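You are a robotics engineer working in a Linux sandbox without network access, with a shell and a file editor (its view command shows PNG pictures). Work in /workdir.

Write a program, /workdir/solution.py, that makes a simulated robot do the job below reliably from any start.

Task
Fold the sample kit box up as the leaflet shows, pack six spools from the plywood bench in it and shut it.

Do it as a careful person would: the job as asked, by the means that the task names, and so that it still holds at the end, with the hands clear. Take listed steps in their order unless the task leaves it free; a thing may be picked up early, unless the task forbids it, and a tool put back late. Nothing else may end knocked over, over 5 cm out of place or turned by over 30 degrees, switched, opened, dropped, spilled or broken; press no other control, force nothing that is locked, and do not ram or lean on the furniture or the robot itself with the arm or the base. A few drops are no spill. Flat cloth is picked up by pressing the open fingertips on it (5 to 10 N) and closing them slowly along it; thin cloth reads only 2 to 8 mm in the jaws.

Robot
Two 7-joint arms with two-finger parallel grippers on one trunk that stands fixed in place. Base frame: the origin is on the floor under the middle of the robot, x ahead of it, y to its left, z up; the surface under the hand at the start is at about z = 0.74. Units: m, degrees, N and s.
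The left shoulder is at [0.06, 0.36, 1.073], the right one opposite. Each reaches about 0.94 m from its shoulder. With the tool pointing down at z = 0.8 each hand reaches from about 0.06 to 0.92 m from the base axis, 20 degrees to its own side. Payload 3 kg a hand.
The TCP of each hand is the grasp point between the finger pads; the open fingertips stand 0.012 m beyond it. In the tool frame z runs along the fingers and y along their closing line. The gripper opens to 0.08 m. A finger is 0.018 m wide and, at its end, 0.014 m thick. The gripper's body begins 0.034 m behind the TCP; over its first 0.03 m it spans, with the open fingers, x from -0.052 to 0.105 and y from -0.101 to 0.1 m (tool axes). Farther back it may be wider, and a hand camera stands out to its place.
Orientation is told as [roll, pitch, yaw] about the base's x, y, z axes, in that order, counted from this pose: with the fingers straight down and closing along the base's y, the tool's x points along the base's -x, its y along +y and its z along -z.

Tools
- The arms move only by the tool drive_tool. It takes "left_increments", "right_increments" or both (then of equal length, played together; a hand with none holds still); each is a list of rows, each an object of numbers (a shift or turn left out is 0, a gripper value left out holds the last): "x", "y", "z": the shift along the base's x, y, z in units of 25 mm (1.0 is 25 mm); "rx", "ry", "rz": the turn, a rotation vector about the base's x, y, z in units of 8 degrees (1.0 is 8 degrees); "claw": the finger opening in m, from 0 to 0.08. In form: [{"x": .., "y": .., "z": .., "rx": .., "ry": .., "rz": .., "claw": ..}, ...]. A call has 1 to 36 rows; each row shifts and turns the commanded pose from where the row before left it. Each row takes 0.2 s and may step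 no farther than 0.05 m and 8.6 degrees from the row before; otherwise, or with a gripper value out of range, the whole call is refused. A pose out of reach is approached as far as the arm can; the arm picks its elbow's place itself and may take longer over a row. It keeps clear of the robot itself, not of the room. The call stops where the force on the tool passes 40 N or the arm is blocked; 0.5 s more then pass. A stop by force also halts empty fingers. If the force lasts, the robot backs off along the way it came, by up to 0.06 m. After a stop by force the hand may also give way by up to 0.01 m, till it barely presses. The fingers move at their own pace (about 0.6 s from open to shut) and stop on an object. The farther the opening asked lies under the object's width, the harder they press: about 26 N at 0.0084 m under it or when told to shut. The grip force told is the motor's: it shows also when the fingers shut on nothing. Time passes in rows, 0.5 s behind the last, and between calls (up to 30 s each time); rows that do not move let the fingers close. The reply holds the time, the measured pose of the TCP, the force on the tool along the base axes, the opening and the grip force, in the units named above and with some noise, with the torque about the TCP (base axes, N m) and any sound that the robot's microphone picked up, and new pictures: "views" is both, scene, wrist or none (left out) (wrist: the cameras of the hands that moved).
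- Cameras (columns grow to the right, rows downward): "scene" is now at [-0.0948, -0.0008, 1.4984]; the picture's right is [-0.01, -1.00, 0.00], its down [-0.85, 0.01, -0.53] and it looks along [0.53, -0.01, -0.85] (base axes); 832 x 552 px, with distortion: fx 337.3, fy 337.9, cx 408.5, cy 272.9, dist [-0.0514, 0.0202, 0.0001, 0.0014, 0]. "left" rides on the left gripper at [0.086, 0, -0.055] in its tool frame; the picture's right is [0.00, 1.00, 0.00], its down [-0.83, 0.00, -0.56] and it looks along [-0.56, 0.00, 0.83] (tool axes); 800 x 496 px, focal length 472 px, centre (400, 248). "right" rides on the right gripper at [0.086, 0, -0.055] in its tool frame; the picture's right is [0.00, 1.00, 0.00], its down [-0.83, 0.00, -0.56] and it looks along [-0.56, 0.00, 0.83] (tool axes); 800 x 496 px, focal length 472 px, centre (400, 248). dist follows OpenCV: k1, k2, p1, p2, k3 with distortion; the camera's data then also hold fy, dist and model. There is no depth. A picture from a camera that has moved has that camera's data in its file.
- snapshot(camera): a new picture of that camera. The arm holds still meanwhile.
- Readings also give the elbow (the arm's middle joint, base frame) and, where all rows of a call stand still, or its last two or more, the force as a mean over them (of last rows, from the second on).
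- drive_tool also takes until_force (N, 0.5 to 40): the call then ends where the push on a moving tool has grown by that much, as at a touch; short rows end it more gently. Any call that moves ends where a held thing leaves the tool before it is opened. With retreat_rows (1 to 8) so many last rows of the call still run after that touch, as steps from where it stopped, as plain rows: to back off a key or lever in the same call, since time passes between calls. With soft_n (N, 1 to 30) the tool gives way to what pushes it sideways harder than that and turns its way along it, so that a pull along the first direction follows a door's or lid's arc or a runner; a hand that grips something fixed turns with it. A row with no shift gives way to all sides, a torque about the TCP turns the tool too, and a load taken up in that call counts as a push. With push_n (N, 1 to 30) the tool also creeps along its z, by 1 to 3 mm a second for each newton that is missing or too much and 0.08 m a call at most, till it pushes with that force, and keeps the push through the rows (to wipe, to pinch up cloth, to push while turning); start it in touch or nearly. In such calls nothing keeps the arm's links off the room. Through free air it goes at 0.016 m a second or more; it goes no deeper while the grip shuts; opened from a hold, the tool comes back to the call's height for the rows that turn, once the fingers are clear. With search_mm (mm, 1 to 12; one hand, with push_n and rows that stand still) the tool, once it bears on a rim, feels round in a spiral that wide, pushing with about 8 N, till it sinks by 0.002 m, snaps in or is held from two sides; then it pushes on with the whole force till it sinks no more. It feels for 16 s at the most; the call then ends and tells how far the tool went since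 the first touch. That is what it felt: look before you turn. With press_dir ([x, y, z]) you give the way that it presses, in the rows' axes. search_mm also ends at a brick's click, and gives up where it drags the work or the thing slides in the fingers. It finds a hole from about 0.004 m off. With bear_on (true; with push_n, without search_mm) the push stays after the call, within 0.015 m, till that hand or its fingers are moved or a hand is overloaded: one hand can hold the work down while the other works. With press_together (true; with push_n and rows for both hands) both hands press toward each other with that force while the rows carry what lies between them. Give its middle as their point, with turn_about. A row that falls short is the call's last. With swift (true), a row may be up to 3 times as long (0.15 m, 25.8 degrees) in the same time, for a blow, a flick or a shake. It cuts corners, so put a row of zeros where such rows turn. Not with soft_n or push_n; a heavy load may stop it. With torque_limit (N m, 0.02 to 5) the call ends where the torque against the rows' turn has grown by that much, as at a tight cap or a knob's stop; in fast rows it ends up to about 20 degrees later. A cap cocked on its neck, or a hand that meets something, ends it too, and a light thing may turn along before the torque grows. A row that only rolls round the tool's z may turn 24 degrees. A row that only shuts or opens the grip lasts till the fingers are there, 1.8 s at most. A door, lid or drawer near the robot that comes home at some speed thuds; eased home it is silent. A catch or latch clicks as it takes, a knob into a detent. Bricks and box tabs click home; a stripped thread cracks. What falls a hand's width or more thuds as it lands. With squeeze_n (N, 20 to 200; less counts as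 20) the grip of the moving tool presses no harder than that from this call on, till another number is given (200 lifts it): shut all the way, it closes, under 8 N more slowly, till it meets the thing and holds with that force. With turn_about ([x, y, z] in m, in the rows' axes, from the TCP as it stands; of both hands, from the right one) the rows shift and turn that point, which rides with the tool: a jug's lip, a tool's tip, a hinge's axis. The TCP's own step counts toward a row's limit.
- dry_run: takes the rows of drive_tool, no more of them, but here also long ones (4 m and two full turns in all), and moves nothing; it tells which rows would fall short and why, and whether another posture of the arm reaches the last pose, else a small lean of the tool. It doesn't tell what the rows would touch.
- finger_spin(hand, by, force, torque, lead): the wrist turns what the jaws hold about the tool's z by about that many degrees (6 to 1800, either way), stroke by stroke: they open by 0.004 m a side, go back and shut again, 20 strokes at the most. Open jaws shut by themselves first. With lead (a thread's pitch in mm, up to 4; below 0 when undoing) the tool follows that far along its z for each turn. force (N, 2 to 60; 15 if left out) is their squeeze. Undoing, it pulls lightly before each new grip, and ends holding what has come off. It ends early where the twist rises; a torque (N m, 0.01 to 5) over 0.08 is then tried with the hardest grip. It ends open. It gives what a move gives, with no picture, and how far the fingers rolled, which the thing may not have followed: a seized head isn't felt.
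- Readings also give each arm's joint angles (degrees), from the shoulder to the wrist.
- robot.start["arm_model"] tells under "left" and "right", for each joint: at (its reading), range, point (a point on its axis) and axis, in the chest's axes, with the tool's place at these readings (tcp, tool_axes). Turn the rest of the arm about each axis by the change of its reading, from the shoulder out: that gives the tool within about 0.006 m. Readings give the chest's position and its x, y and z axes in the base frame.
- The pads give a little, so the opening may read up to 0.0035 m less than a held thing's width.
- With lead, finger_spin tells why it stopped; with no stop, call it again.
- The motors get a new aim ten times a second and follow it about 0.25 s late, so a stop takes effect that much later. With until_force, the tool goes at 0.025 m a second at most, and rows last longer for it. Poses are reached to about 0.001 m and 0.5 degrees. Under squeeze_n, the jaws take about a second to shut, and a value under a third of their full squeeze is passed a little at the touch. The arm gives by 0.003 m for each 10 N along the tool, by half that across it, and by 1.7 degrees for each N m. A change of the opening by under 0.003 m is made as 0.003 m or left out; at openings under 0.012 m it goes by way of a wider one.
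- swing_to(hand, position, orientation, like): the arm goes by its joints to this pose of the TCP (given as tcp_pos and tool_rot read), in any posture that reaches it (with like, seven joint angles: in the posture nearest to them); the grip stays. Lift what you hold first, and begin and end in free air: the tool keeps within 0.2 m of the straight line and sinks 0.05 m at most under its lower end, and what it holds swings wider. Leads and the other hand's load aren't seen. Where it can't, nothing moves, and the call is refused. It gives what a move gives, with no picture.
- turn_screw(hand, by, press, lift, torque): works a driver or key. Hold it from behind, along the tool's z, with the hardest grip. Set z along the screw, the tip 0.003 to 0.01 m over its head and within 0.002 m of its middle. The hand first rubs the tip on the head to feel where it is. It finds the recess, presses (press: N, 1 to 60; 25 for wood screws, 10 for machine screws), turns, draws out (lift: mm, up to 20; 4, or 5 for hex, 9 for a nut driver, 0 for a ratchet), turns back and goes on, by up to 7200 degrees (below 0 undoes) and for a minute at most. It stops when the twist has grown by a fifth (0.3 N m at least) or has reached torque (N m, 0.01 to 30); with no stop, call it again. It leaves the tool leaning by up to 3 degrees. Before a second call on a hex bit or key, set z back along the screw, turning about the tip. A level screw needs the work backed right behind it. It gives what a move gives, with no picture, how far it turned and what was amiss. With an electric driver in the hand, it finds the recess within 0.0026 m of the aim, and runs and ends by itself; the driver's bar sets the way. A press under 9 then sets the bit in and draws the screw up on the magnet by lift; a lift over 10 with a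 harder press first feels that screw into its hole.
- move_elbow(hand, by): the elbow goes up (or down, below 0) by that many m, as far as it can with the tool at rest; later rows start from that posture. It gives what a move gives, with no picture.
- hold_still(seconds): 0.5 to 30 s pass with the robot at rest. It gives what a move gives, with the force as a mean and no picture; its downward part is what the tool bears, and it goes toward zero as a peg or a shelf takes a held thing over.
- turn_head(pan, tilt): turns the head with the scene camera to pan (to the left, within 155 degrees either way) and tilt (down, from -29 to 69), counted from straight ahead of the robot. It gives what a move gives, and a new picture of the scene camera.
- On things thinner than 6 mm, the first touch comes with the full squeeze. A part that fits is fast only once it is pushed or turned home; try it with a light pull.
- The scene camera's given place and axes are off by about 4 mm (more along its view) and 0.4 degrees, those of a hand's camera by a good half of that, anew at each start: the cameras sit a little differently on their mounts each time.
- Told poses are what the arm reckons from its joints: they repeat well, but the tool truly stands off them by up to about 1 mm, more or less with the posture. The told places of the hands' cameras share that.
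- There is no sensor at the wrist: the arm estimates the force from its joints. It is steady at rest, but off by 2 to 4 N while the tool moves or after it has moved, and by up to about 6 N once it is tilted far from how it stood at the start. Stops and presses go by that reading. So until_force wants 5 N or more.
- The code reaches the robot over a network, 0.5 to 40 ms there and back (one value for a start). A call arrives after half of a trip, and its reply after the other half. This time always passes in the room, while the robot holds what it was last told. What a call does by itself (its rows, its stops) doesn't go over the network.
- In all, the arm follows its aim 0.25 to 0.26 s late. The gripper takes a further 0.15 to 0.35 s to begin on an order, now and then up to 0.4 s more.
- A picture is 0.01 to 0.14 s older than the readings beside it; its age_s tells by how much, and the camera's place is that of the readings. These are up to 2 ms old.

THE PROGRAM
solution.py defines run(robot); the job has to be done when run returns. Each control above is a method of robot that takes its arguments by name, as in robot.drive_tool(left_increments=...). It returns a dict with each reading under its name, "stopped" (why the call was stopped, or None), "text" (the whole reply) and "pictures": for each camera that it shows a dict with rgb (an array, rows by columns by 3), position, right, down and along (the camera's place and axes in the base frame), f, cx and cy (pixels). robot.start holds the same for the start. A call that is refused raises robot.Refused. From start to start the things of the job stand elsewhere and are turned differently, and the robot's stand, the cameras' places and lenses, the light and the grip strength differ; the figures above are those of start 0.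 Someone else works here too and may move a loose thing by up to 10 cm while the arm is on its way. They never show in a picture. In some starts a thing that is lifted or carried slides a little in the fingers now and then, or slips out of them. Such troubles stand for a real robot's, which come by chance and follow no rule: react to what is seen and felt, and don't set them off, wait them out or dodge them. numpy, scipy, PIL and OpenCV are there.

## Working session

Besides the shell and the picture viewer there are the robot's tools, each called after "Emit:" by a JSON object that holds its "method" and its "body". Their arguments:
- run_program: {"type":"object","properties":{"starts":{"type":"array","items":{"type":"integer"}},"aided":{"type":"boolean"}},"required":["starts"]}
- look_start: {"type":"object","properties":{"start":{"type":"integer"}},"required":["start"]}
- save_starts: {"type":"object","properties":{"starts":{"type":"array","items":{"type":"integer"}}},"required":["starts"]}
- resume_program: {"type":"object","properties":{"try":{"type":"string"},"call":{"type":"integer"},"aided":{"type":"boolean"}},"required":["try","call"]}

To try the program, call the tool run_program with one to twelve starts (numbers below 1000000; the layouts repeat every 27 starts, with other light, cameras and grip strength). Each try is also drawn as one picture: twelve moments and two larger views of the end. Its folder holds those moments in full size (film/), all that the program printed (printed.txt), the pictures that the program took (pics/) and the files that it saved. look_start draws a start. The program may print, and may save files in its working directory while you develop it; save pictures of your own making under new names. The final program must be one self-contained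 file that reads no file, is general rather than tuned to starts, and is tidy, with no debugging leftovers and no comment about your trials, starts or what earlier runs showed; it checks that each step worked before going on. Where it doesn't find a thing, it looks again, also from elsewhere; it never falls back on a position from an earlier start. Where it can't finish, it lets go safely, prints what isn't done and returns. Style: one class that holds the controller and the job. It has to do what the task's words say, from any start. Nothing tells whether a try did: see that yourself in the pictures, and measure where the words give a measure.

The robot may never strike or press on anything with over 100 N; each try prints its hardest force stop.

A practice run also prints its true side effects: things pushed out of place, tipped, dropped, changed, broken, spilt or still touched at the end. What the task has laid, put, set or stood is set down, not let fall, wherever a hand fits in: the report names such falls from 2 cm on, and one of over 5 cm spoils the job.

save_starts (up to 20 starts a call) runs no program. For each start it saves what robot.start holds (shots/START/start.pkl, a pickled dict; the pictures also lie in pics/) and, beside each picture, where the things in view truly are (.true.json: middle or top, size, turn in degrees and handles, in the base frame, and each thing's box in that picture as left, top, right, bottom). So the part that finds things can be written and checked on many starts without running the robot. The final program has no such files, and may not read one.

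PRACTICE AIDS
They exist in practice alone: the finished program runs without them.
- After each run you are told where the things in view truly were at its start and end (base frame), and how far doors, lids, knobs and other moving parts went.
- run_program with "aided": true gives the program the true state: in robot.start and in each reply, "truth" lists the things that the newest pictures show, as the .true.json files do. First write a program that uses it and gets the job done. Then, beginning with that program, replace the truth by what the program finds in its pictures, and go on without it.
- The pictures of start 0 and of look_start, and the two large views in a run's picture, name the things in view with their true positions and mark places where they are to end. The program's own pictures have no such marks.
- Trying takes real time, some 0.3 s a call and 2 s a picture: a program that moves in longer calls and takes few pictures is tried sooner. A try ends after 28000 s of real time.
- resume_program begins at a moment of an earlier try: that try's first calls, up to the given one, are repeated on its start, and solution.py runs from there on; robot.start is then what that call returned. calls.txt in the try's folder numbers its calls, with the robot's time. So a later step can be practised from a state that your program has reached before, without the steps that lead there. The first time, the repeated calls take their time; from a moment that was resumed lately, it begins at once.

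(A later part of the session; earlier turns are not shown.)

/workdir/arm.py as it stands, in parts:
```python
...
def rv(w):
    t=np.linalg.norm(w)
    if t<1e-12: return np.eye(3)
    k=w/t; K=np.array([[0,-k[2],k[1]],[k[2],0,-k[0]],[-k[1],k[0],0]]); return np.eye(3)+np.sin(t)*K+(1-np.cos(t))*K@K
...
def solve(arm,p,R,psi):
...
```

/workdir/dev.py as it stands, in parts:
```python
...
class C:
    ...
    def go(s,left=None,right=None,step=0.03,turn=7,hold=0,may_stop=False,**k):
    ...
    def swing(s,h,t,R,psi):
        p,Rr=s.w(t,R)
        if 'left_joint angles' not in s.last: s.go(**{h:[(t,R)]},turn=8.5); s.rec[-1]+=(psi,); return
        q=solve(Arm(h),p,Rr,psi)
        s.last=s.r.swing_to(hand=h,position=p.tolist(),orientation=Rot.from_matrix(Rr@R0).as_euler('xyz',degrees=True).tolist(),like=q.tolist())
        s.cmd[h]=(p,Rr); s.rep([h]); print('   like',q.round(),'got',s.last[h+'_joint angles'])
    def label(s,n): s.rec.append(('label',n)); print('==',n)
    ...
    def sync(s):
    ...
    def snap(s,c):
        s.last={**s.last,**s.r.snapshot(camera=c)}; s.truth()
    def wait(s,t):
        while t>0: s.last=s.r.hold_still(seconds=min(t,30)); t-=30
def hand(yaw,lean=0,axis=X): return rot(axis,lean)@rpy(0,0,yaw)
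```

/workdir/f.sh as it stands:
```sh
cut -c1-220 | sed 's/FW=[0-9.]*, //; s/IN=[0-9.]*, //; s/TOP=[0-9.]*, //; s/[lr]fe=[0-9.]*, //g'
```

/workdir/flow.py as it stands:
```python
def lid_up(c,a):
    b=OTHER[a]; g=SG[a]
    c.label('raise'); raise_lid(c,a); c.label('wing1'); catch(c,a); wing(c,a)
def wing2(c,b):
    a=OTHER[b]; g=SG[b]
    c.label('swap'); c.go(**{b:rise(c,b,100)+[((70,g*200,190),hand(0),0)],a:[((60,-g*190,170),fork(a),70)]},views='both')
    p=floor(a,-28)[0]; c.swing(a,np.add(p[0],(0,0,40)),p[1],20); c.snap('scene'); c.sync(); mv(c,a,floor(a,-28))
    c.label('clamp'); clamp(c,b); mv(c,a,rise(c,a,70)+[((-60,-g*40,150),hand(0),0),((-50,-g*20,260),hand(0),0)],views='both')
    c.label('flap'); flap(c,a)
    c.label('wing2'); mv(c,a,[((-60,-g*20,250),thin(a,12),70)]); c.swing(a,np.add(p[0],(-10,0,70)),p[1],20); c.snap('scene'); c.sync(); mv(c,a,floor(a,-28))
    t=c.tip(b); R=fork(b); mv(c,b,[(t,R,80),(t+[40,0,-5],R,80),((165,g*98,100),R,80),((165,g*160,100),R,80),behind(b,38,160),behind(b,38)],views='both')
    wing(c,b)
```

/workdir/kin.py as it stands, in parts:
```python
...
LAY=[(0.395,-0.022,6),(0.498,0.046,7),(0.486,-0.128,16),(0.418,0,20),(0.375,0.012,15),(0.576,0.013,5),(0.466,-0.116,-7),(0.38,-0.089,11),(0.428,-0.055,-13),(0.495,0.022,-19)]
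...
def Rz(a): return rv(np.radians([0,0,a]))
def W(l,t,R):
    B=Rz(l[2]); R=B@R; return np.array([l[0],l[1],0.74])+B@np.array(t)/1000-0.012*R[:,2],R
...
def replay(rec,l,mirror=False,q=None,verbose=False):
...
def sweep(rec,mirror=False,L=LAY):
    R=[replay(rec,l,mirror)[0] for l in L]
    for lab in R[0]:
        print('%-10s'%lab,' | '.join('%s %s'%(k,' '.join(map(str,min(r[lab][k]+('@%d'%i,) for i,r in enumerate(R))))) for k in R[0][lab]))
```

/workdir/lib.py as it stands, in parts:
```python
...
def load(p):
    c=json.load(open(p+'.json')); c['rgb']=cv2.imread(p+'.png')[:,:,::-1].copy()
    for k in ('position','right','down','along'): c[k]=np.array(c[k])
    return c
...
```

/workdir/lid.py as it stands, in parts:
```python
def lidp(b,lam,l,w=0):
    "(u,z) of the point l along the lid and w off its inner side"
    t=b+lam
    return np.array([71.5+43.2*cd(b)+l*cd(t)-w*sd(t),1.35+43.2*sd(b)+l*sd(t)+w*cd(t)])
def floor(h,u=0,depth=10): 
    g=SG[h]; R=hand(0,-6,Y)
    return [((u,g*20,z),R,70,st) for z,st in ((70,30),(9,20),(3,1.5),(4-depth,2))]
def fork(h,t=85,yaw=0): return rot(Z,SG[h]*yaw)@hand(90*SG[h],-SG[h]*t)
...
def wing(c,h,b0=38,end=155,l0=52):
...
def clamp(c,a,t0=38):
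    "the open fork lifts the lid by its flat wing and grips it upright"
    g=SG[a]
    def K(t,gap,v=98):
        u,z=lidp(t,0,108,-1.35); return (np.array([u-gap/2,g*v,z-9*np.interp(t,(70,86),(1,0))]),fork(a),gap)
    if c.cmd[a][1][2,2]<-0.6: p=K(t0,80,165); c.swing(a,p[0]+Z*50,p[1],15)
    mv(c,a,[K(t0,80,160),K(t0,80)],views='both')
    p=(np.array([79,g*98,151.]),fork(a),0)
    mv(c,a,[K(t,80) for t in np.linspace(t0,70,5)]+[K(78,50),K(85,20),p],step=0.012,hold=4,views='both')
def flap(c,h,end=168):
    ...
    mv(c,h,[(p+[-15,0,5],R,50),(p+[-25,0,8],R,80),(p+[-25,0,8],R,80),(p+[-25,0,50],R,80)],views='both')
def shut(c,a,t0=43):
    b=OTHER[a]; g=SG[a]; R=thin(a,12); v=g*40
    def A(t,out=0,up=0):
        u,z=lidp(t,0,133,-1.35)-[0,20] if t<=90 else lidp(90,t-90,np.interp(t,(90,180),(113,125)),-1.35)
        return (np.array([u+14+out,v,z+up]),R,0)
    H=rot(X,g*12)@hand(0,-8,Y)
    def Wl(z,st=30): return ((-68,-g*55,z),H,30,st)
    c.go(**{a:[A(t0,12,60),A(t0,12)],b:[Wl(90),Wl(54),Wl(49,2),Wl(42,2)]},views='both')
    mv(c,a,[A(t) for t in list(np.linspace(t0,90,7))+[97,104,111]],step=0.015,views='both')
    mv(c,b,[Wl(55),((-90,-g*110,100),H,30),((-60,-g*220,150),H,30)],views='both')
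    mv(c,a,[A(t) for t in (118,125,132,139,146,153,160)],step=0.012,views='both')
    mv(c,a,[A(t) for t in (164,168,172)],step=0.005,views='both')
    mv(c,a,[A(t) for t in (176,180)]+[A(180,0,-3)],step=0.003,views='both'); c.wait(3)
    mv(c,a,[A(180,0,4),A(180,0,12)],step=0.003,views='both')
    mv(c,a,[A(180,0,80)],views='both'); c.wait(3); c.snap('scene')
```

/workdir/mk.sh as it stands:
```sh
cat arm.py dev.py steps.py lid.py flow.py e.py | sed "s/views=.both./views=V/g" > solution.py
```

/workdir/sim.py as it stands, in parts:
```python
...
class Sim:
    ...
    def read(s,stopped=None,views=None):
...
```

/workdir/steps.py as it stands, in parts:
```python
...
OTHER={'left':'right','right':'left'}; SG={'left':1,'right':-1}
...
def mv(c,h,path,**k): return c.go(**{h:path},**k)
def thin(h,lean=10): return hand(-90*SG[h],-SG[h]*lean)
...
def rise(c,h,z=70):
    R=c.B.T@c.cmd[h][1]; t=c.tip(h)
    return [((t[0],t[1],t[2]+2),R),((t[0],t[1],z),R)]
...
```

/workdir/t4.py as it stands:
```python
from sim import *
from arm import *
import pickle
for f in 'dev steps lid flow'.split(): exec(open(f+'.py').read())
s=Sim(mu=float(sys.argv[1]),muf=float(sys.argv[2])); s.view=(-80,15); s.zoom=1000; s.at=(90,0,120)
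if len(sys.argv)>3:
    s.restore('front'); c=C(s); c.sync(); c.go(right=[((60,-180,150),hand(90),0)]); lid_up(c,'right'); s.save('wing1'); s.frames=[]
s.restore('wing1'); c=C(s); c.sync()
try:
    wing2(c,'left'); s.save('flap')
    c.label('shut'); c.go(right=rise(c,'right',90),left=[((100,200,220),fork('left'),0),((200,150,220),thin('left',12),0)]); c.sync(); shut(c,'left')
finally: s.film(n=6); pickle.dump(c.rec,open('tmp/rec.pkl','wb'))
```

```bash
cd /workdir && python3 - <<'EOF'
s=open('lid.py').read()
i=s.index('def shut(')
s=s[:i]+'''def shut(c,a,t0=43):
    b=OTHER[a]; g=SG[a]; R=thin(a,12); v=g*30
    def A(t,out=0,up=0):
        u,z=lidp(t,0,133,-1.35)-[0,14] if t<=90 else lidp(90,t-90,np.interp(t,(90,180),(119,125)),-1.35)
        return (np.array([u+14+out,v,z+up]),R,0)
    H=fork(b,50)
    def Wl(z,st=30): return ((-73,-g*80,z),H,0,st)
    p=Wl(110); c.swing(b,p[0],p[1],20); p=A(t0,15,70); c.swing(a,p[0],p[1],20)
    c.go(**{a:[A(t0,15)],b:[Wl(60),Wl(53,2),Wl(45,2)]},views='both')
    mv(c,a,[A(t) for t in list(np.linspace(t0,90,7))+[97,104,111]],step=0.015,views='both')
    mv(c,a,[A(t) for t in (118,125,132)],step=0.012,views='both')
    mv(c,a,[A(t) for t in (139,146,153,158)],step=0.012,views='both')
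    mv(c,b,[Wl(55,3),((-90,-g*110,80),H,0),((-60,-g*190,130),H,0)],views='both')
    mv(c,a,[A(t) for t in (164,168,172)],step=0.005,views='both')
    mv(c,a,[A(t) for t in (176,180)]+[A(180,0,-2)],step=0.003,views='both'); c.wait(3)
    mv(c,a,[A(180,0,4),A(180,0,12)],step=0.003,views='both')
'''
s=s.replace("R=hand(0,-6,Y)","R=hand(0,-12,Y)").replace("-28)","-32)")
s=s.replace("def K(t,gap,v=98)","def K(t,gap,v=92)").replace("p=(np.array([79,g*98,151.]),fork(a),0)","p=(np.array([79,g*85,151.]),fork(a),0)").replace("[K(78,50),K(85,20),p]","[K(78,50,88),K(85,20,85),p]")
open('lid.py','w').write(s)
s=open('flow.py').read().replace("-28)","-32)").replace("    wing(c,b)\n","    c.snap('scene'); c.sync(); wing(c,b)\n")
open('flow.py','w').write(s)
EOF
time python3 t4.py 0.5 1.0 | sh f.sh | sed -n '/== clamp/,$p' | sed 's/[lr]be=[0-9.]*, //g; s/[lr]s=[0-9.]*,*//g'
```

```text
== clamp
t250.4 l tip[151.5 165.  134.4] F[ 0.  0. -0.] o-2.1  
t251.9 l tip[151.5  92.   84.4] F[-0.  0.  0.] o80.0  
    BOX [0.3947, -0.0117, 0.7412] -76.56 t0.1, BW=49.3,  rlw=73.5, 
t255.8 l tip[ 79.1  82.9 150.9] F[  0.7 -10.6  -0.1] o2.2  
    BOX [0.3956, -0.0132, 0.7412] -77.28 t0.1, BW=82.2, LID=7.7,  rlw=73.5, 
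t258.5 r tip[-50. -20. 260.] F[0. 0. 0.] o-2.1  
    BOX [0.3955, -0.0122, 0.7416] -76.7 t0.2, BW=81.1, LID=8.7,  rlw=73.3, 
== flap
t261.2 r tip[104.4  64.  250. ] F[0.1 0.  0. ] o-2.1  
t262.1 r tip[104.4  64.  205. ] F[ 0. -0. -0.] o-2.1  
    BOX [0.3955, -0.0125, 0.7416] -76.65 t0.2, BW=80.8, LID=9.1,  rlw=73.0, 
t264.2 r tip[ 82.5  64.6 199. ] F[8.  2.8 4.6] o18.7  
    BOX [0.3918, -0.0094, 0.7413] -79.32 t0.0, BW=82.1, FLAP=39.7, LID=8.9, llw=2.0,  rlw=73.0, 
t265.9 r tip[ 80.7  64.5 183.9] F[7.6 2.3 7.2] o38.7  
    BOX [0.3926, -0.0082, 0.7413] -80.96 t0.0, BW=83.1, FLAP=77.6, LID=9.3, llw=3.7,  rlw=72.8, 
t268.2 r tip[ 72.   64.4 168.9] F[ 3.2  2.  18.4] o21.3  
    BOX [0.3922, -0.0081, 0.7413] -80.56 t0.1, BW=80.6, FLAP=122.7, LID=11.7, llw=3.6,  rlw=72.8, 
t270.7 r tip[ 76.1  64.  159.9] F[-2.5 -0.  17.2] o9.2  
    BOX [0.3965, -0.0098, 0.7413] -78.73 t0.1, BW=83.2, FLAP=159.7, LID=8.0, llw=2.1,  rlw=72.8, 
    BOX [0.3964, -0.0093, 0.7412] -78.13 t0.1, BW=82.8, FLAP=161.3, LID=8.1, llw=1.4,  rlw=72.8, 
t282.5 r tip[ 51.6  64.  203.8] F[0. 0. 0.] o80.0  
    BOX [0.3962, -0.0105, 0.7413] -78.05 t0.1, BW=84.5, FLAP=101.1, LID=5.7, llw=1.4,  rlw=72.8, 
== wing2
t284.0 r tip[-60. -20. 250.] F[-0.1 -0.1 -0. ] o70.0  
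t286.7 r tip[-42. -20. 140.] F[-0.  0. -0.] o70.0  
    BOX [0.3962, -0.0106, 0.7413] -78.07 t0.1, BW=84.4, FLAP=101.1, LID=5.7, llw=1.3,  rlw=72.8, 
t290.4 r tip[-32.2 -20.1   3.6] F[-0.6 -0.3 26.9] o70.0  
t293.9 l tip[168.5 110.3  63.5] F[0.3 1.8 0.5] o-2.1  
    BOX [0.3963, -0.0113, 0.7412] -78.33 t0.1, BW=50.3, FLAP=101.0, LID=-0.9, llw=-0.6,  rlw=72.9, 
    BOX [0.3963, -0.0113, 0.7412] -78.33 t0.1, BW=50.3, FLAP=101.0, LID=-0.9, llw=-0.6,  rlw=72.9, 
t296.4 l tip[ 80.1 110.1  95.6] F[ 2.3  0.5 -1.9] o-2.2  
    BOX [0.396, -0.0112, 0.7412] -78.14 t0.1, BW=89.4, FLAP=101.0, LID=5.6, llw=4.1,  rlw=72.9, 
t300.0 l tip[66.6 95.  95.2] F[ 4.9  5.5 -3.7] o39.2  
    BOX [0.3958, -0.011, 0.7413] -77.97 t0.2, BW=90.9, FLAP=101.3, LID=8.7, llw=82.3,  rlw=73.1, 
t302.3 l tip[62.2 76.7 96.7] F[1.5 9.2 0.6] o21.6  
    BOX [0.3958, -0.0134, 0.7412] -77.57 t0.1, BW=85.6, FLAP=101.3, LID=6.6, llw=124.9,  rlw=72.9, 
t304.4 l tip[67.2 69.5 96.9] F[2.5 5.9 1.1] o14.5  
    BOX [0.3956, -0.0149, 0.7412] -78.36 t0.1, BW=85.7, FLAP=101.2, LID=4.3, llw=144.9,  rlw=72.9, 
    BOX [0.3954, -0.0145, 0.7412] -78.36 t0.1, BW=85.7, FLAP=101.3, LID=4.3, llw=145.4,  rlw=72.9, 
t312.4 l tip[ 76.5 134.6  96.5] F[ 0. -0. -0.] o80.0  
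    BOX [0.3954, -0.0139, 0.7412] -78.31 t0.1, BW=50.1, FLAP=101.3, llw=88.0,  rlw=72.9, 
== shut
t319.1 l tip[200. 150. 220.] F[-0. -0.  0.] o-2.1 r tip[-32.  -19.8  90. ] F[0. 0. 0.] o70.0  
t322.2 r tip[-73. -80. 110.] F[-0. -0. -0.] o70.0  
t323.7 l tip[230.3  30.  176.5] F[ 0.  -0.1  0. ] o-2.1  
t326.4 l tip[230.3  30.  106.8] F[ 0.4 -0.1  0.7] o-2.1 r tip[-72.6 -80.   50.8] F[ 1.9 -0.1 16.2] o-2.0  
    BOX [0.3958, -0.0138, 0.7413] -78.4 t0.1, BW=48.2, FLAP=108.2, llw=88.0,  rlw=72.9, 
t330.1 l tip[ 44.   30.3 157.8] F[1.8 1.6 0.9] o-2.1  
    BOX [0.3946, -0.0139, 0.7427] -78.22 t1.2, BW=90.9, FLAP=101.2, LID=17.8, llw=88.0,  rlw=73.1, 
t331.8 l tip[  5.4  30.5 136.5] F[1.9 2.6 1.6] o-2.1  
    BOX [0.3902, -0.0128, 0.7414] -77.05 t0.2, BW=90.9, FLAP=100.9, LID=38.4, llw=88.0,  rlw=73.1, 
t333.7 l tip[-28.9  30.1  94. ] F[-1.4  0.5  5.4] o-2.0  
    BOX [0.388, -0.01, 0.7412] -73.45 t0.1, BW=90.9, FLAP=101.3, LID=64.6, llw=88.4,  rlw=28.5, 
t336.2 r tip[ -60. -190.  130.] F[ 0.1 -0.  -0. ] o-2.1  
    BOX [0.3883, -0.0098, 0.7413] -73.51 t0.0, BW=90.7, FLAP=101.2, LID=65.2, llw=88.4,  rlw=24.4, 
t338.1 l tip[-37.4  29.7  64.8] F[ 0.7 -1.3  4.5] o-2.1  
    BOX [0.3883, -0.0096, 0.7413] -73.47 t0.0, BW=90.8, FLAP=101.3, LID=80.2, llw=88.5,  rlw=3.5, 
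t340.0 l tip[-39.   29.9  47.2] F[ 2.3 -0.5  9.3] o-2.1  
    BOX [0.3884, -0.0092, 0.7413] -73.49 t0.0, BW=91.0, FLAP=105.2, LID=88.9, llw=88.4,  rlw=-1.9, 
t344.8 l tip[-39.1  30.1  59.2] F[2.  0.4 3.7] o-2.1  
    BOX [0.3877, -0.0093, 0.7413] -73.5 t0.0, BW=91.2, FLAP=103.4, LID=82.7, llw=88.4,  rlw=-0.7, 
hits right_body/rs@245.5 FLAP/left_body@324.4 right_body/rlw@332.1
real	0m29.908s
user	0m29.814s
sys	0m0.179s
```

View /workdir/tmp/a.png

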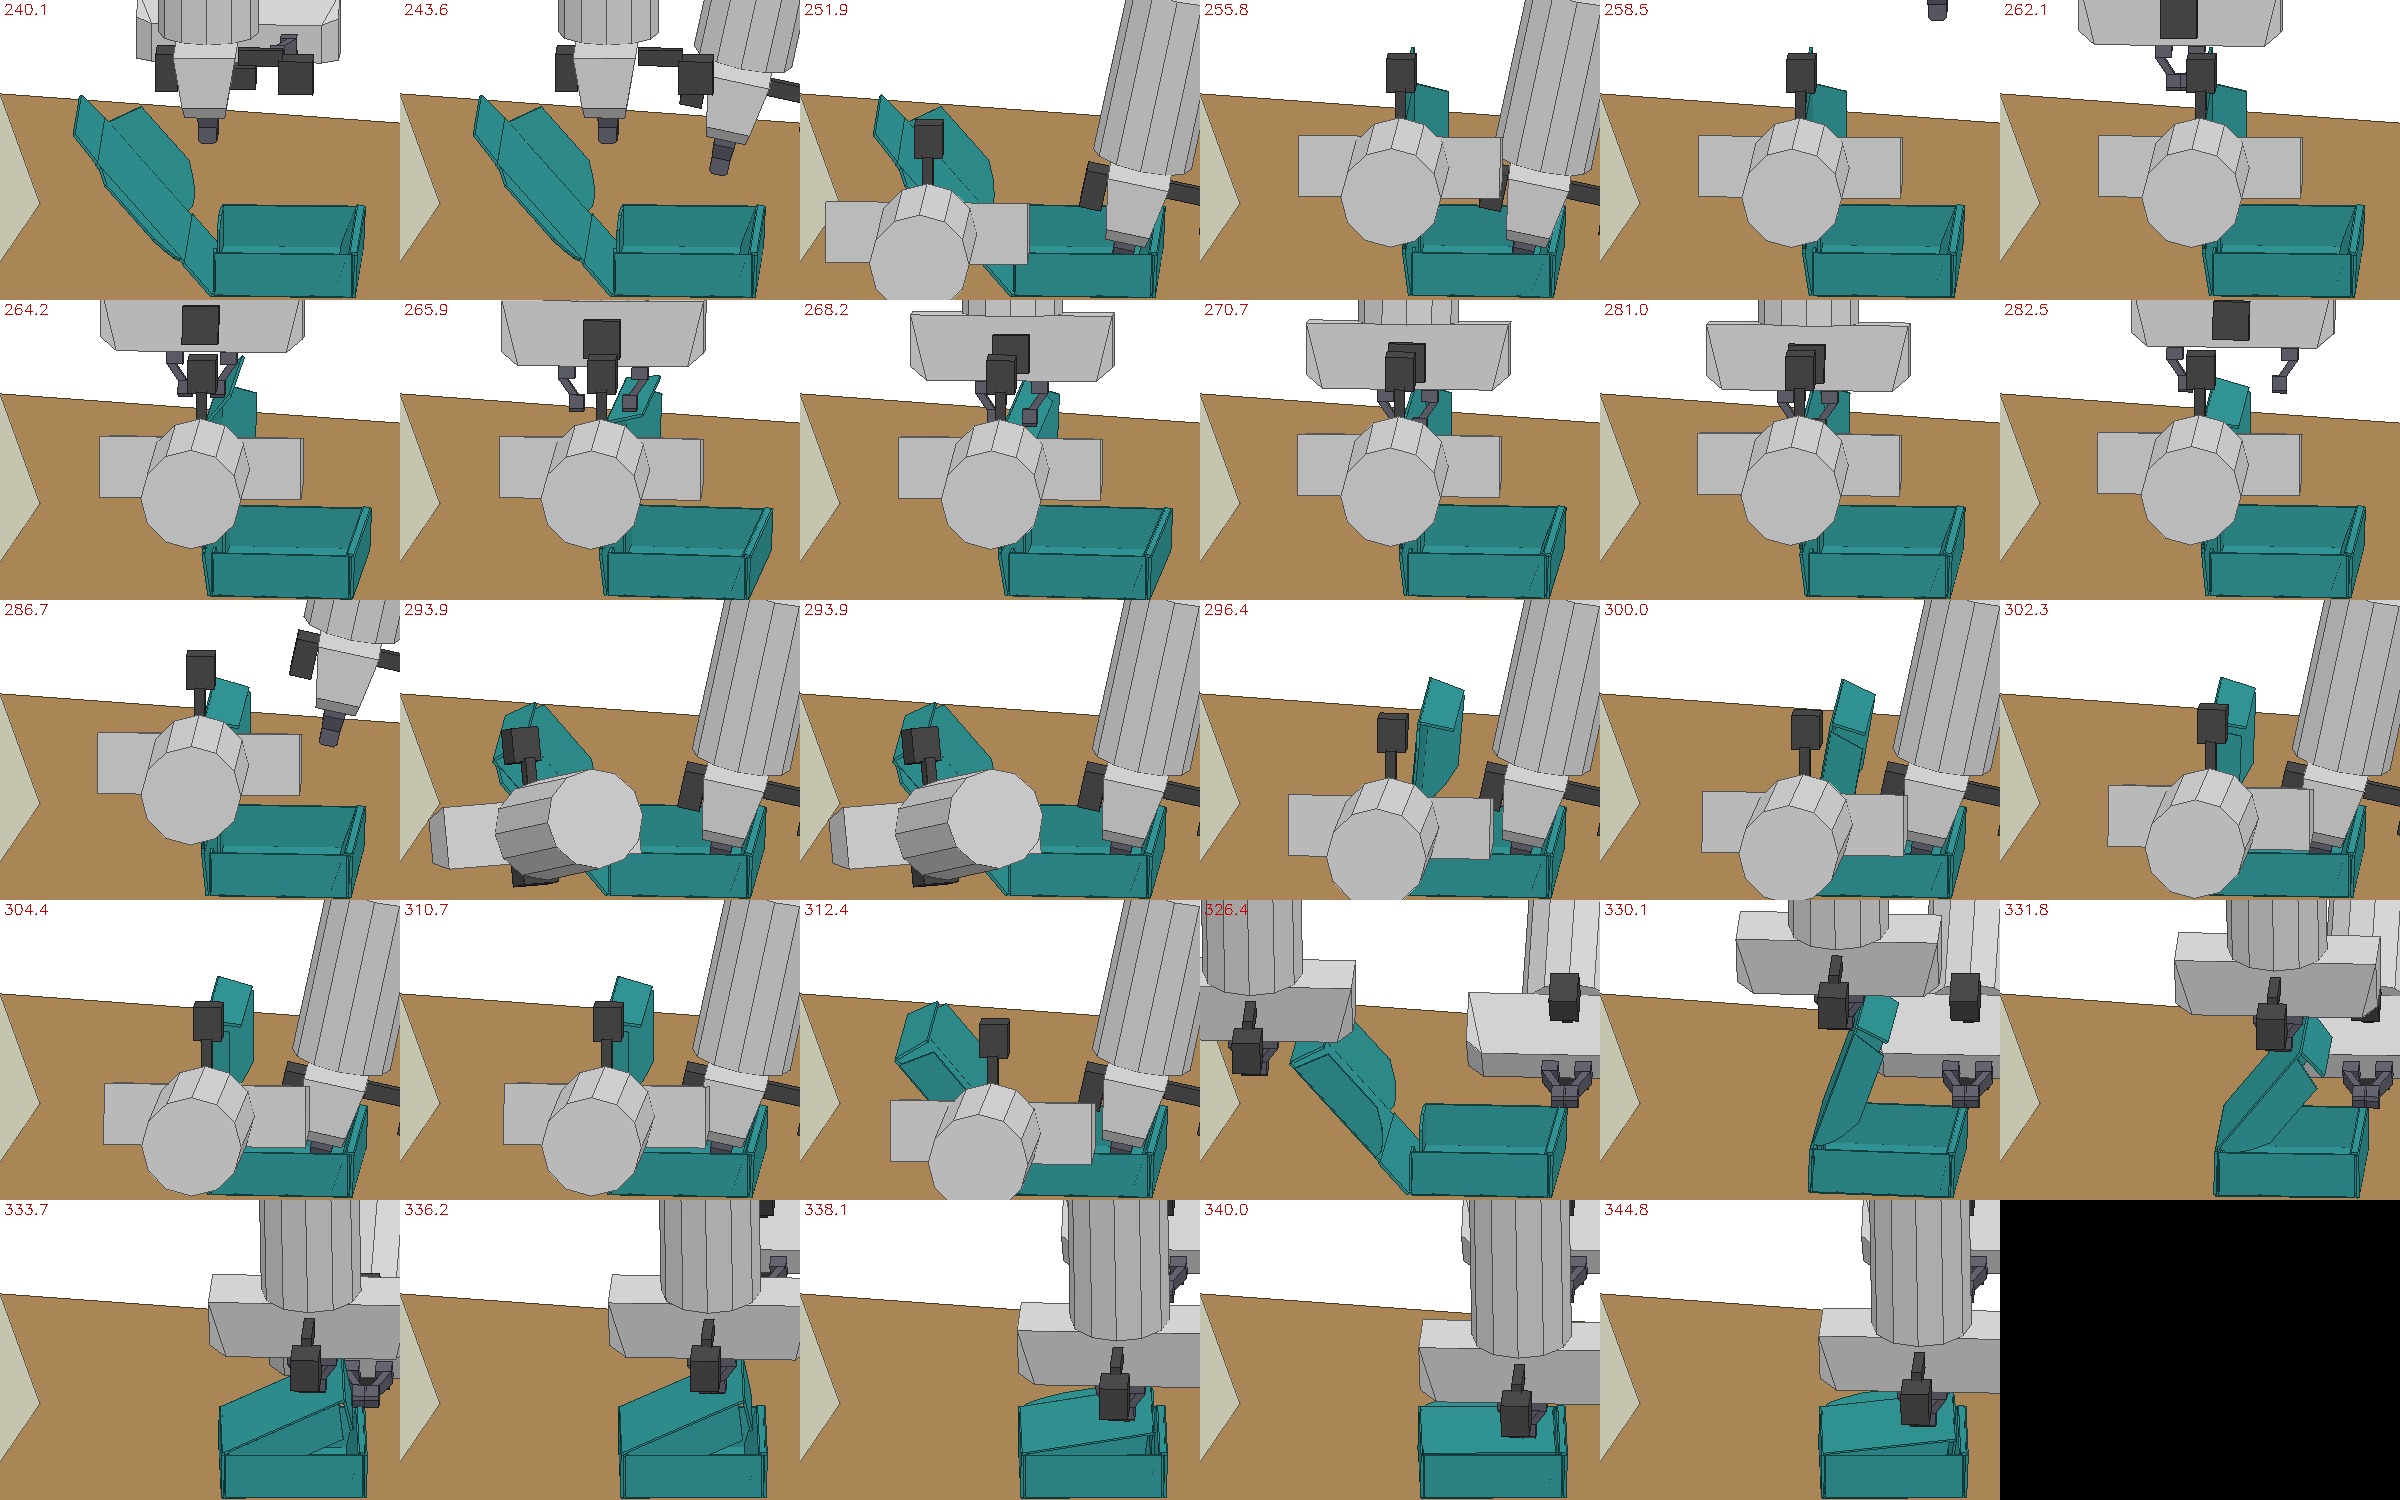

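```bash
cd /workdir && python3 - <<'EOF'
s=open('lid.py').read()
s=s.replace("R=hand(0,-12,Y)","R=hand(0,-9,Y)").replace("-32)","-30)").replace("(u,g*20,z)","(u,g*12,z)").replace("H=fork(b,50)","H=fork(b,58)").replace("(-73,-g*80,z)","(-73,-g*83,z)")
open('lid.py','w').write(s)
s=open('flow.py').read().replace("-32)","-30)")
open('flow.py','w').write(s)
EOF
python3 t4.py 0.5 1.0 | tail -3 | cut -c1-200; cat > k4.py <<'EOF'
from kin import *
import sys
rec=pickle.load(open('tmp/rec.pkl','rb'))
q0={'left':np.array([-11.3, 21.9, 56.7, 138.9, -45.4, 32.7, 87.5]),'right':solve(A['right'],*W(LAY[0],(75,-134,97),Rz(0)@rv(np.radians([85,0,0]))@Rz(-90)@np.diag([-1.,1,-1])),15)}
r,q=replay(rec,(0.398,-0.017,8),q=q0)
for k in r: print(k,r[k])
sweep(rec); sweep(rec,True)
EOF
python3 k4.py
```

```text
t344.8 l tip[-39.2  30.1  59.3] F[1.8 0.3 3.8] o-2.1  
    BOX [0.3833, -0.0076, 0.7413] -74.83 t0.0, BW=90.9, FLAP=103.8, FW=87.8, IN=81.6, LID=82.9, TOP=82.0, lbe=90.1, lfe=89.4, llw=88.1, ls=90.6, rbe=90.2, rfe=89.2, rlw=-0.8, rs=87.9
hits FLAP/left_body@324.4 right_body/rlw@332.5
swap {'arms': (109, 'hand', 'l7'), 'own': (116, 'plate', 'l2', 'r'), 'lim': (14, 'l7'), 'leaf': (132, 'r')}
clamp {'arms': (111, 'hand', 'l7'), 'own': (111, 'plate', 'l2', 'r'), 'lim': (15, 'r7'), 'leaf': (92, 'l')}
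flap {'arms': (51, 'cam', 'l7'), 'own': (180, 'plate', 'l2', 'r'), 'lim': (29, 'l4'), 'leaf': (181, 'l')}
wing2 {'arms': (93, 'hand', 'l7'), 'own': (110, 'plate', 'l2', 'r'), 'lim': (15, 'r7'), 'leaf': (85, 'l')}
shut {'arms': (101, 'cap', 'l7'), 'own': (95, 'l6', 'l2', 'r'), 'lim': (-173, 'l7'), 'leaf': (35, 'l')}
swap       arms 56 plate l7 @9 | own 56 plate l2 r @7 | lim 1 r7 @8 | leaf 102 r @3
clamp      arms 111 hand l7 @0 | own 58 plate l2 r @7 | lim 1 r7 @8 | leaf 5 l @9
flap       arms 51 cam l7 @0 | own 142 plate l2 r @7 | lim 19 l4 @4 | leaf 115 l @9
wing2      arms 93 hand l7 @0 | own 62 plate l2 r @7 | lim 1 r7 @8 | leaf -2 l @9
shut       arms 101 cap l7 @1 | own 24 l6 l2 r @8 | lim -208 l5 @7 | leaf 22 l @6
swap       arms 52 l7 plate @2 | own 104 hand base l @4 | lim -9 l7 @4 | leaf 106 l @9
clamp      arms 111 l7 hand @0 | own 112 plate l2 l @4 | lim -9 l7 @4 | leaf 2 r @3
flap       arms 51 l7 cam @0 | own 175 plate l2 l @4 | lim 28 r4 @8 | leaf 110 r @3
wing2      arms 93 l7 hand @0 | own 120 plate l2 l @4 | lim -9 l7 @4 | leaf -5 r @3
shut       arms 96 plate hand @5 | own 3 l7 l2 l @4 | lim -167 r7 @8 | leaf 21 r @0
```

```bash
cd /workdir && sed -i 's/b=OTHER\[a\]; g=SG\[a\]; R=thin(a,12); v=g\*30/b=OTHER[a]; g=SG[a]; R=fork(a,12); v=g*30/' lid.py && sed -i "s/,((200,150,220),thin('left',12),0)\]/]/" t4.py && python3 t4.py 0.5 1.0 | tail -3 | cut -c1-200; python3 k4.py | grep shut
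cat > e.py <<'EOF'
V='wrist'
def run(robot):
    c=C(robot,(0.398,-0.017),8)
    try:
        wing2(c,'left')
        c.label('shut'); c.go(right=rise(c,'right',90),left=[((100,200,220),fork('left'),0)]); c.snap('scene'); c.sync(); shut(c,'left')
    except Abort: print('abort')
EOF
sh mk.sh
```

```text
t341.0 l tip[-39.2  30.   59.3] F[1.8 0.2 3.8] o-2.1  
    BOX [0.3834, -0.0079, 0.7413] -74.85 t0.0, BW=90.9, FLAP=103.7, FW=87.8, IN=81.6, LID=82.9, TOP=82.1, lbe=90.1, lfe=89.4, llw=88.2, ls=90.6, rbe=90.2, rfe=89.2, rlw=-0.8, rs=88.0
hits FLAP/left_body@320.6 right_body/rlw@328.7
shut {'arms': (102, 'cam', 'l7'), 'own': (95, 'l6', 'l2', 'r'), 'lim': (-44, 'l7'), 'leaf': (35, 'l')}
shut       arms 102 cam l7 @0 | own 24 l6 l2 r @8 | lim -41 l7 @0 | leaf 22 l @6
shut       arms 102 l7 cam @0 | own 3 l7 l2 l @4 | lim -69 r2 @5 | leaf 21 r @0
```

```bash
cd /workdir && cat > k5.py <<'EOF'
from kin import *
rec=pickle.load(open('tmp/rec.pkl','rb'))
i=[k for k,e in enumerate(rec) if e==('label','wing2')][0]
replay(rec[i:],(0.398,-0.017,8),verbose=True)
print(A['left'].lim)
EOF
python3 k5.py | cut -c1-170 | awk 'NR<4 || NR%4==0 || /swing/'
```

```text
wing2 {'right': (array([ 34., -20.,  11., 152.,  20.,  42., -67.]), -4)} {'arms': (183, 'plate', 'l7'), 'own': (216, 'l6', 'l2', 'r'), 'lim': (22, 'r4'), 'leaf': (195, 'l
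wing2 swing right [-44.  20.  87. 149. -52.  33.  79.] {'arms': (161, 'plate', 'l7'), 'own': (110, 'plate', 'l2', 'r'), 'lim': (25, 'r4'), 'leaf': (195, 'l')}
wing2 {'right': (array([-17.,  26.,  56., 145., -68.,  28.,  90.]), 22)} {'arms': (181, 'plate', 'l7'), 'own': (127, 'plate', 'l2', 'r'), 'lim': (29, 'r7'), 'leaf': (195,
wing2 {'right': (array([ -7.,  36.,  44., 140., -84.,  28., 102.]), 25)} {'arms': (215, 'plate', 'l7'), 'own': (156, 'plate', 'l2', 'r'), 'lim': (17, 'r7'), 'leaf': (195,
wing2 {'left': (array([  3.,  23.,   7., 139., 105.,  77.,  17.]), 3)} {'arms': (130, 'hand', 'l7'), 'own': (164, 'plate', 'l2', 'r'), 'lim': (15, 'r7'), 'leaf': (145, 'l
wing2 {'left': (array([  6.,  30.,   7., 137., 129.,  60.,   9.]), 4)} {'arms': (133, 'hand', 'l7'), 'own': (164, 'plate', 'l2', 'r'), 'lim': (15, 'r7'), 'leaf': (112, 'l
wing2 {'left': (array([  3.,  29.,   6., 140., 117.,  71.,   9.]), 3)} {'arms': (135, 'hand', 'l7'), 'own': (164, 'plate', 'l2', 'r'), 'lim': (15, 'r7'), 'leaf': (130, 'l
wing2 {'left': (array([  2.,  30.,   5., 141., 103.,  80.,   9.]), 3)} {'arms': (140, 'hand', 'l7'), 'own': (164, 'plate', 'l2', 'r'), 'lim': (15, 'r7'), 'leaf': (154, 'l
wing2 {'left': (array([  2.,  28.,   6., 145., 104.,  81.,   6.]), 3)} {'arms': (138, 'l7', 'hand'), 'own': (164, 'plate', 'l2', 'r'), 'lim': (15, 'r7'), 'leaf': (180, 'l
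wing2 {'left': (array([  3.,  29.,   7., 144., 106.,  80.,   7.]), 3)} {'arms': (124, 'hand', 'l7'), 'own': (164, 'plate', 'l2', 'r'), 'lim': (15, 'r7'), 'leaf': (175, 'l
wing2 {'left': (array([  4.,  29.,   9., 143., 109.,  78.,   6.]), 4)} {'arms': (101, 'hand', 'l7'), 'own': (164, 'plate', 'l2', 'r'), 'lim': (15, 'r7'), 'leaf': (177, 'l
wing2 {'left': (array([  5.,  30.,   9., 142., 109.,  78.,   7.]), 5)} {'arms': (98, 'hand', 'l7'), 'own': (164, 'plate', 'l2', 'r'), 'lim': (15, 'r7'), 'leaf': (168, 'l'
shut {'left': (array([ -5.,   6.,  -1., 150.,  89.,  85.,  24.]), 0), 'right': (array([ -7.,  37.,  44., 139., -84.,  28., 102.]), 26)} {'arms': (232, 'hand', 'l7'), 'own
shut swing right [-59.  20.  78. 160.  85.  37.  19.] {'arms': (394, 'l7', 'cam'), 'own': (102, 'l6', 'l2', 'r'), 'lim': (14, 'r4'), 'leaf': (200, 'l')}
shut swing left [-12.  30.  43. 111. -16.  40. 134.] {'arms': (241, 'plate', 'cap'), 'own': (102, 'l6', 'l2', 'r'), 'lim': (-15, 'l7'), 'leaf': (59, 'l')}
shut {'left': (array([ -8.,  37.,  37., 111., -21.,  33., 137.]), 22), 'right': (array([-45.,  34.,  62., 156.,  86.,  28.,   9.]), 31)} {'arms': (234, 'plate', 'cam'), '
shut {'left': (array([-10.,  32.,  40., 118., -19.,  31., 138.]), 20)} {'arms': (206, 'cam', 'plate'), 'own': (144, 'l6', 'l2', 'r'), 'lim': (-19, 'l7'), 'leaf': (71, 'l'
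shut {'left': (array([-16.,  18.,  51., 132., -10.,  28., 138.]), 14)} {'arms': (146, 'cam', 'cap'), 'own': (144, 'l6', 'l2', 'r'), 'lim': (-19, 'l7'), 'leaf': (165, 'l')
shut {'left': (array([-19.,  11.,  59., 142.,  -2.,  23., 138.]), 9)} {'arms': (116, 'cam', 'cap'), 'own': (144, 'l6', 'l2', 'r'), 'lim': (-19, 'l7'), 'leaf': (226, 'l')}
shut {'left': (array([-13.,  11.,  56., 148.,  -6.,  16., 145.]), 9)} {'arms': (109, 'cam', 'cap'), 'own': (144, 'l6', 'l2', 'r'), 'lim': (-26, 'l7'), 'leaf': (257, 'r')}
shut {'right': (array([-44.,  35.,  61., 155.,  86.,  28.,   8.]), 32)} {'arms': (102, 'cam', 'l7'), 'own': (137, 'l6', 'l2', 'r'), 'lim': (-36, 'l7'), 'leaf': (260, 'r')
shut {'left': (array([  7.,  18.,  35., 150., -22.,   7., 159.]), 11)} {'arms': (196, 'cam', 'l7'), 'own': (106, 'l6', 'l2', 'r'), 'lim': (-40, 'l7'), 'leaf': (260, 'r')}
shut {'left': (array([ 17.,  22.,  25., 149., -26.,   2., 163.]), 9)} {'arms': (201, 'cam', 'l7'), 'own': (106, 'l6', 'l2', 'r'), 'lim': (-44, 'l7'), 'leaf': (260, 'r')}
 [ -99.   99.]
 [ -33.  179.]
```

```bash
cd /workdir && sed -i 's/b=OTHER\[a\]; g=SG\[a\]; R=fork(a,12); v=g\*30/b=OTHER[a]; g=SG[a]; R=thin(a,5); v=g*30/; s/p=A(t0,15,70); c.swing(a,p\[0\],p\[1\],20)/p=A(t0,15,70); c.swing(a,(120,g*200,280),R,30); mv(c,a,[(p[0]+[0,0,40],R,0),p])/' lid.py && python3 t4.py 0.5 1.0 | tail -3 | cut -c1-200; python3 k4.py | grep shut;  python3 k5.py | cut -c1-170 | grep -v wing2 | awk 'NR%3==0 || /swing/ || !/shut/'; sh mk.sh
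```

```text
t346.1 l tip[-39.2  30.   59.3] F[1.7 0.2 4. ] o-2.1  
    BOX [0.3847, -0.0077, 0.7413] -75.23 t0.0, BW=90.8, FLAP=103.2, FW=87.9, IN=81.6, LID=82.6, TOP=82.4, lbe=90.1, lfe=89.4, llw=88.3, ls=90.8, rbe=90.3, rfe=89.3, rs=88.2
hits FLAP/left_body@325.7 right_body/rlw@333.8
shut {'arms': (89, 'l7', 'cam'), 'own': (95, 'l6', 'l2', 'r'), 'lim': (-15, 'l1'), 'leaf': (34, 'l')}
shut       arms 89 l7 cam @0 | own 24 l6 l2 r @8 | lim -23 l1 @7 | leaf 24 l @6
shut       arms 89 cam l7 @0 | own 3 l7 l2 l @4 | lim -39 r4 @5 | leaf 23 r @0
shut swing right [-59.  20.  78. 160.  85.  37.  19.] {'arms': (394, 'l7', 'cam'), 'own': (102, 'l6', 'l2', 'r'), 'lim': (14, 'r4'), 'leaf': (200, 'l')}
shut swing left [ 86. -31. -63. 139. -28.  56. -41.] {'arms': (343, 'l7', 'cam'), 'own': (102, 'l6', 'l2', 'r'), 'lim': (14, 'r4'), 'leaf': (218, 'l')}
shut {'left': (array([ 161.,  -38., -127.,  106.,  -33.,   51.,  -33.]), 29)} {'arms': (239, 'hand', 'cap'), 'own': (102, 'l6', 'l2', 'r'), 'lim': (3, 'l1'), 'leaf': (58,
shut {'left': (array([ 165.,  -44., -133.,  106.,  -39.,   45.,  -30.]), 31), 'right': (array([-43.,  38.,  59., 154.,  86.,  27.,   6.]), 33)} {'arms': (230, 'hand', 'ca
shut {'left': (array([ 161.,  -36., -127.,  116.,  -36.,   43.,  -28.]), 28)} {'arms': (201, 'hand', 'cap'), 'own': (144, 'l6', 'l2', 'r'), 'lim': (3, 'l1'), 'leaf': (93,
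shut {'left': (array([ 155.,  -26., -119.,  127.,  -31.,   40.,  -25.]), 23)} {'arms': (179, 'hand', 'cap'), 'own': (144, 'l6', 'l2', 'r'), 'lim': (9, 'l1'), 'leaf': (164
shut {'left': (array([ 151.,  -21., -112.,  135.,  -27.,   36.,  -23.]), 19)} {'arms': (161, 'cam', 'cap'), 'own': (144, 'l6', 'l2', 'r'), 'lim': (13, 'l1'), 'leaf': (213
shut {'left': (array([ 152.,  -19., -111.,  141.,  -27.,   32.,  -19.]), 17)} {'arms': (136, 'l7', 'cam'), 'own': (144, 'l6', 'l2', 'r'), 'lim': (12, 'l1'), 'leaf': (245,
shut {'left': (array([ 160.,  -20., -118.,  144.,  -33.,   26.,  -12.]), 17)} {'arms': (107, 'l7', 'cam'), 'own': (144, 'l6', 'l2', 'r'), 'lim': (4, 'l1'), 'leaf': (257, 
shut {'right': (array([-44.,  35.,  61., 155.,  86.,  28.,   8.]), 32)} {'arms': (89, 'l7', 'cam'), 'own': (137, 'l6', 'l2', 'r'), 'lim': (-2, 'l1'), 'leaf': (260, 'r')}
shut {'left': (array([ 170.,  -23., -128.,  145.,  -41.,   22.,   -5.]), 18)} {'arms': (183, 'l7', 'cam'), 'own': (106, 'l6', 'l2', 'r'), 'lim': (-6, 'l1'), 'leaf': (260,
shut {'left': (array([ 176.,  -26., -136.,  144.,  -48.,   20.,    1.]), 18)} {'arms': (185, 'l7', 'cam'), 'own': (106, 'l6', 'l2', 'r'), 'lim': (-12, 'l1'), 'leaf': (260
shut {'left': (array([ 178.,  -27., -137.,  143.,  -49.,   19.,    2.]), 18)} {'arms': (185, 'l7', 'cam'), 'own': (106, 'l6', 'l2', 'r'), 'lim': (-14, 'l1'), 'leaf': (260
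[[-164.  164.]
 [ -99.   99.]
 [-164.  164.]
 [   6.  174.]
 [-164.  164.]
 [ -33.  179.]
 [-209.  119.]]
```

```bash
cd /workdir && sed -i 's/c.swing(a,(120,g\*200,280),R,30)/c.swing(a,(170,g*110,270),R,25)/' lid.py && python3 t4.py 0.5 1.0 | tail -1 | cut -c1-200; python3 k4.py | grep shut;  python3 k5.py | cut -c1-170 | grep shut | awk 'NR%4==0 || /swing/ || !/shut/'; sh mk.sh
```

```text
hits FLAP/left_body@324.9 right_body/rlw@333.0
shut {'arms': (89, 'l7', 'cam'), 'own': (95, 'l6', 'l2', 'r'), 'lim': (12, 'r4'), 'leaf': (34, 'l')}
shut       arms 89 l7 cam @0 | own 24 l6 l2 r @8 | lim -18 l1 @4 | leaf 24 l @6
shut       arms 89 cam l7 @0 | own 3 l7 l2 l @4 | lim -91 r4 @5 | leaf 23 r @0
shut swing right [-59.  20.  78. 160.  85.  37.  19.] {'arms': (394, 'l7', 'cam'), 'own': (102, 'l6', 'l2', 'r'), 'lim': (14, 'r4'), 'leaf': (200, 'l')}
shut swing left [-58.  24.  88. 124. -24.  55. -39.] {'arms': (276, 'hand', 'cap'), 'own': (102, 'l6', 'l2', 'r'), 'lim': (14, 'r4'), 'leaf': (158, 'l')}
shut {'left': (array([-18.,  46.,  51., 106., -43.,  47., -28.]), 34), 'right': (array([-44.,  36.,  60., 155.,  86.,  27.,   8.]), 32)} {'arms': (232, 'hand', 'cap'), 'o
shut {'left': (array([-23.,  39.,  57., 116., -41.,  45., -25.]), 32)} {'arms': (201, 'hand', 'cap'), 'own': (144, 'l6', 'l2', 'r'), 'lim': (20, 'r4'), 'leaf': (93, 'l')}
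shut {'left': (array([-31.,  28.,  68., 131., -35.,  40., -20.]), 26)} {'arms': (172, 'cam', 'cap'), 'own': (144, 'l6', 'l2', 'r'), 'lim': (20, 'r4'), 'leaf': (187, 'l')}
shut {'left': (array([-33.,  24.,  73., 138., -34.,  35., -16.]), 23)} {'arms': (146, 'l7', 'cam'), 'own': (144, 'l6', 'l2', 'r'), 'lim': (20, 'r4'), 'leaf': (236, 'l')}
shut {'left': (array([-24.,  23.,  66., 143., -39.,  29.,  -8.]), 21)} {'arms': (107, 'l7', 'cam'), 'own': (144, 'l6', 'l2', 'r'), 'lim': (20, 'r4'), 'leaf': (257, 'r')}
shut {'right': (array([-55.,  25.,  68., 161.,  82.,  36.,  13.]), 23)} {'arms': (113, 'l7', 'cam'), 'own': (99, 'l6', 'l2', 'r'), 'lim': (13, 'r4'), 'leaf': (270, 'l')}
shut {'left': (array([-10.,  27.,  51., 143., -51.,  23.,   3.]), 21)} {'arms': (184, 'l7', 'cam'), 'own': (106, 'l6', 'l2', 'r'), 'lim': (14, 'r4'), 'leaf': (260, 'r')}
shut {'left': (array([ -7.,  29.,  47., 143., -54.,  22.,   5.]), 21)} {'arms': (185, 'l7', 'cam'), 'own': (106, 'l6', 'l2', 'r'), 'lim': (14, 'r4'), 'leaf': (260, 'r')}
```

Emit:
{"method": "resume_program", "body": {"try": "032_start0", "call": 104, "aided": true}}

```text
start 0: the program crashed; ended at 268 s after 0 calls; force stops 0; side effects: kit box is still touched; picture: runs/033_start0/film.png
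truly, at the start (base frame, m): sample kit box middle [0.395, -0.022, 0.741], turned -84.0 degrees; spool middle [0.489, 0.175, 0.752], turned -54.0 degrees; sample kit box inside top [0.397, -0.022, 0.743], turned -84.0 degrees; spool middle [0.514, -0.206, 0.752], turned 40.0 degrees; spool middle [0.347, -0.218, 0.752], turned -11.0 degrees; spool middle [0.319, 0.225, 0.752], turned -96.0 degrees; spool middle [0.241, 0.185, 0.752], turned -72.0 degrees; spool middle [0.353, -0.297, 0.752], turned 38.0 degrees; sample kit box left lid wing middle [0.568, 0.102, 0.741], turned to 0.0 degrees (shut 90.0, open 0.0); sample kit box left back ear middle [0.476, 0.102, 0.741], turned to 0.0 degrees (shut 90.0, open 0.0); sample kit box right lid wing middle [0.589, -0.109, 0.741], turned to 0.0 degrees (shut 90.0, open 0.0); sample kit box right back ear middle [0.499, -0.128, 0.741], turned to 0.0 degrees (shut 90.0, open 0.0); sample kit box left side middle [0.383, 0.093, 0.741], turned to 0.0 degrees (shut 90.0, open 0.0); sample kit box lid middle [0.576, -0.004, 0.741], turned to 0.0 degrees (shut 90.0, open 0.0); sample kit box back wall middle [0.488, -0.013, 0.741], turned to -0.0 degrees (shut 90.0, open 0.0); sample kit box right side middle [0.407, -0.137, 0.741], turned to 0.0 degrees (shut 90.0, open 0.0)
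truly, at the end (base frame, m): sample kit box middle [0.398, -0.017, 0.741], turned -82.0 degrees; spool middle [0.489, 0.175, 0.752], turned -54.0 degrees; sample kit box inside top [0.4, -0.017, 0.743], turned -82.0 degrees; spool middle [0.514, -0.206, 0.752], turned 40.0 degrees; spool middle [0.347, -0.218, 0.752], turned -11.0 degrees; spool middle [0.319, 0.225, 0.752], turned -96.0 degrees; spool middle [0.241, 0.185, 0.752], turned -72.0 degrees; spool middle [0.353, -0.297, 0.752], turned 38.0 degrees; sample kit box inner wall middle [0.334, -0.026, 0.763], turned to 89.5 degrees (shut 90.0, open 0.0); sample kit box front wall middle [0.327, -0.027, 0.763], turned to 89.3 degrees (shut 90.0, open 0.0); sample kit box wall top middle [0.33, -0.027, 0.785], turned to 89.6 degrees (shut 90.0, open 0.0); sample kit box left side middle [0.386, 0.076, 0.763], turned to 90.5 degrees (shut 90.0, open 0.0); sample kit box right lid wing middle [0.552, -0.088, 0.83], turned to 85.3 degrees (shut 90.0, open 0.0); sample kit box left back ear middle [0.458, 0.061, 0.763], turned to 86.5 degrees (shut 90.0, open 0.0); sample kit box back wall middle [0.485, -0.006, 0.756], turned to 42.7 degrees (shut 90.0, open 0.0); sample kit box right back ear middle [0.477, -0.077, 0.763], turned to 85.5 degrees (shut 90.0, open 0.0)
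truly, parts that move: sample kit box left lid wing turns from 90 (shut) to 0 (open) degrees: 0 at the start, 0 to 0 on the way, 0 at the end; sample kit box left back ear turns from 90 (shut) to 0 (open) degrees: 0 at the start, 0 to 90 on the way, 86.5 at the end; sample kit box right lid wing turns from 90 (shut) to 0 (open) degrees: 0 at the start, 0 to 144.9 on the way, 85.3 at the end; sample kit box right back ear turns from 90 (shut) to 0 (open) degrees: 0 at the start, 0 to 90 on the way, 85.5 at the end; sample kit box left side turns from 90 (shut) to 0 (open) degrees: 0 at the start, 0 to 90.7 on the way, 90.5 at the end; sample kit box lid turns from 90 (shut) to 0 (open) degrees: 0 at the start, -1 to 7.3 on the way, 3.4 at the end; sample kit box back wall turns from 90 (shut) to 0 (open) degrees: -0 at the start, -0 to 90.6 on the way, 42.7 at the end; sample kit box right side turns from 90 (shut) to 0 (open) degrees: 0 at the start, 0 to 89.3 on the way, 89.3 at the end
Traceback (most recent call last):
  File "solution.py", line 367, in run
    c=C(robot,(0.398,-0.017),8)
  File "solution.py", line 92, in __init__
    if hasattr(robot,'cmd'): s.cmd={h:(p.copy(),R@R0) for h,(p,R) in robot.cmd.items()}
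                                                                     ^^^^^^^^^^^^^^^
AttributeError: 'function' object has no attribute 'items'
```

```bash
cd /workdir && sed -i "s/if hasattr(robot,'cmd'):/if isinstance(getattr(robot,'cmd',None),dict):/" dev.py && sh mk.sh
```

```text
(no output)
```

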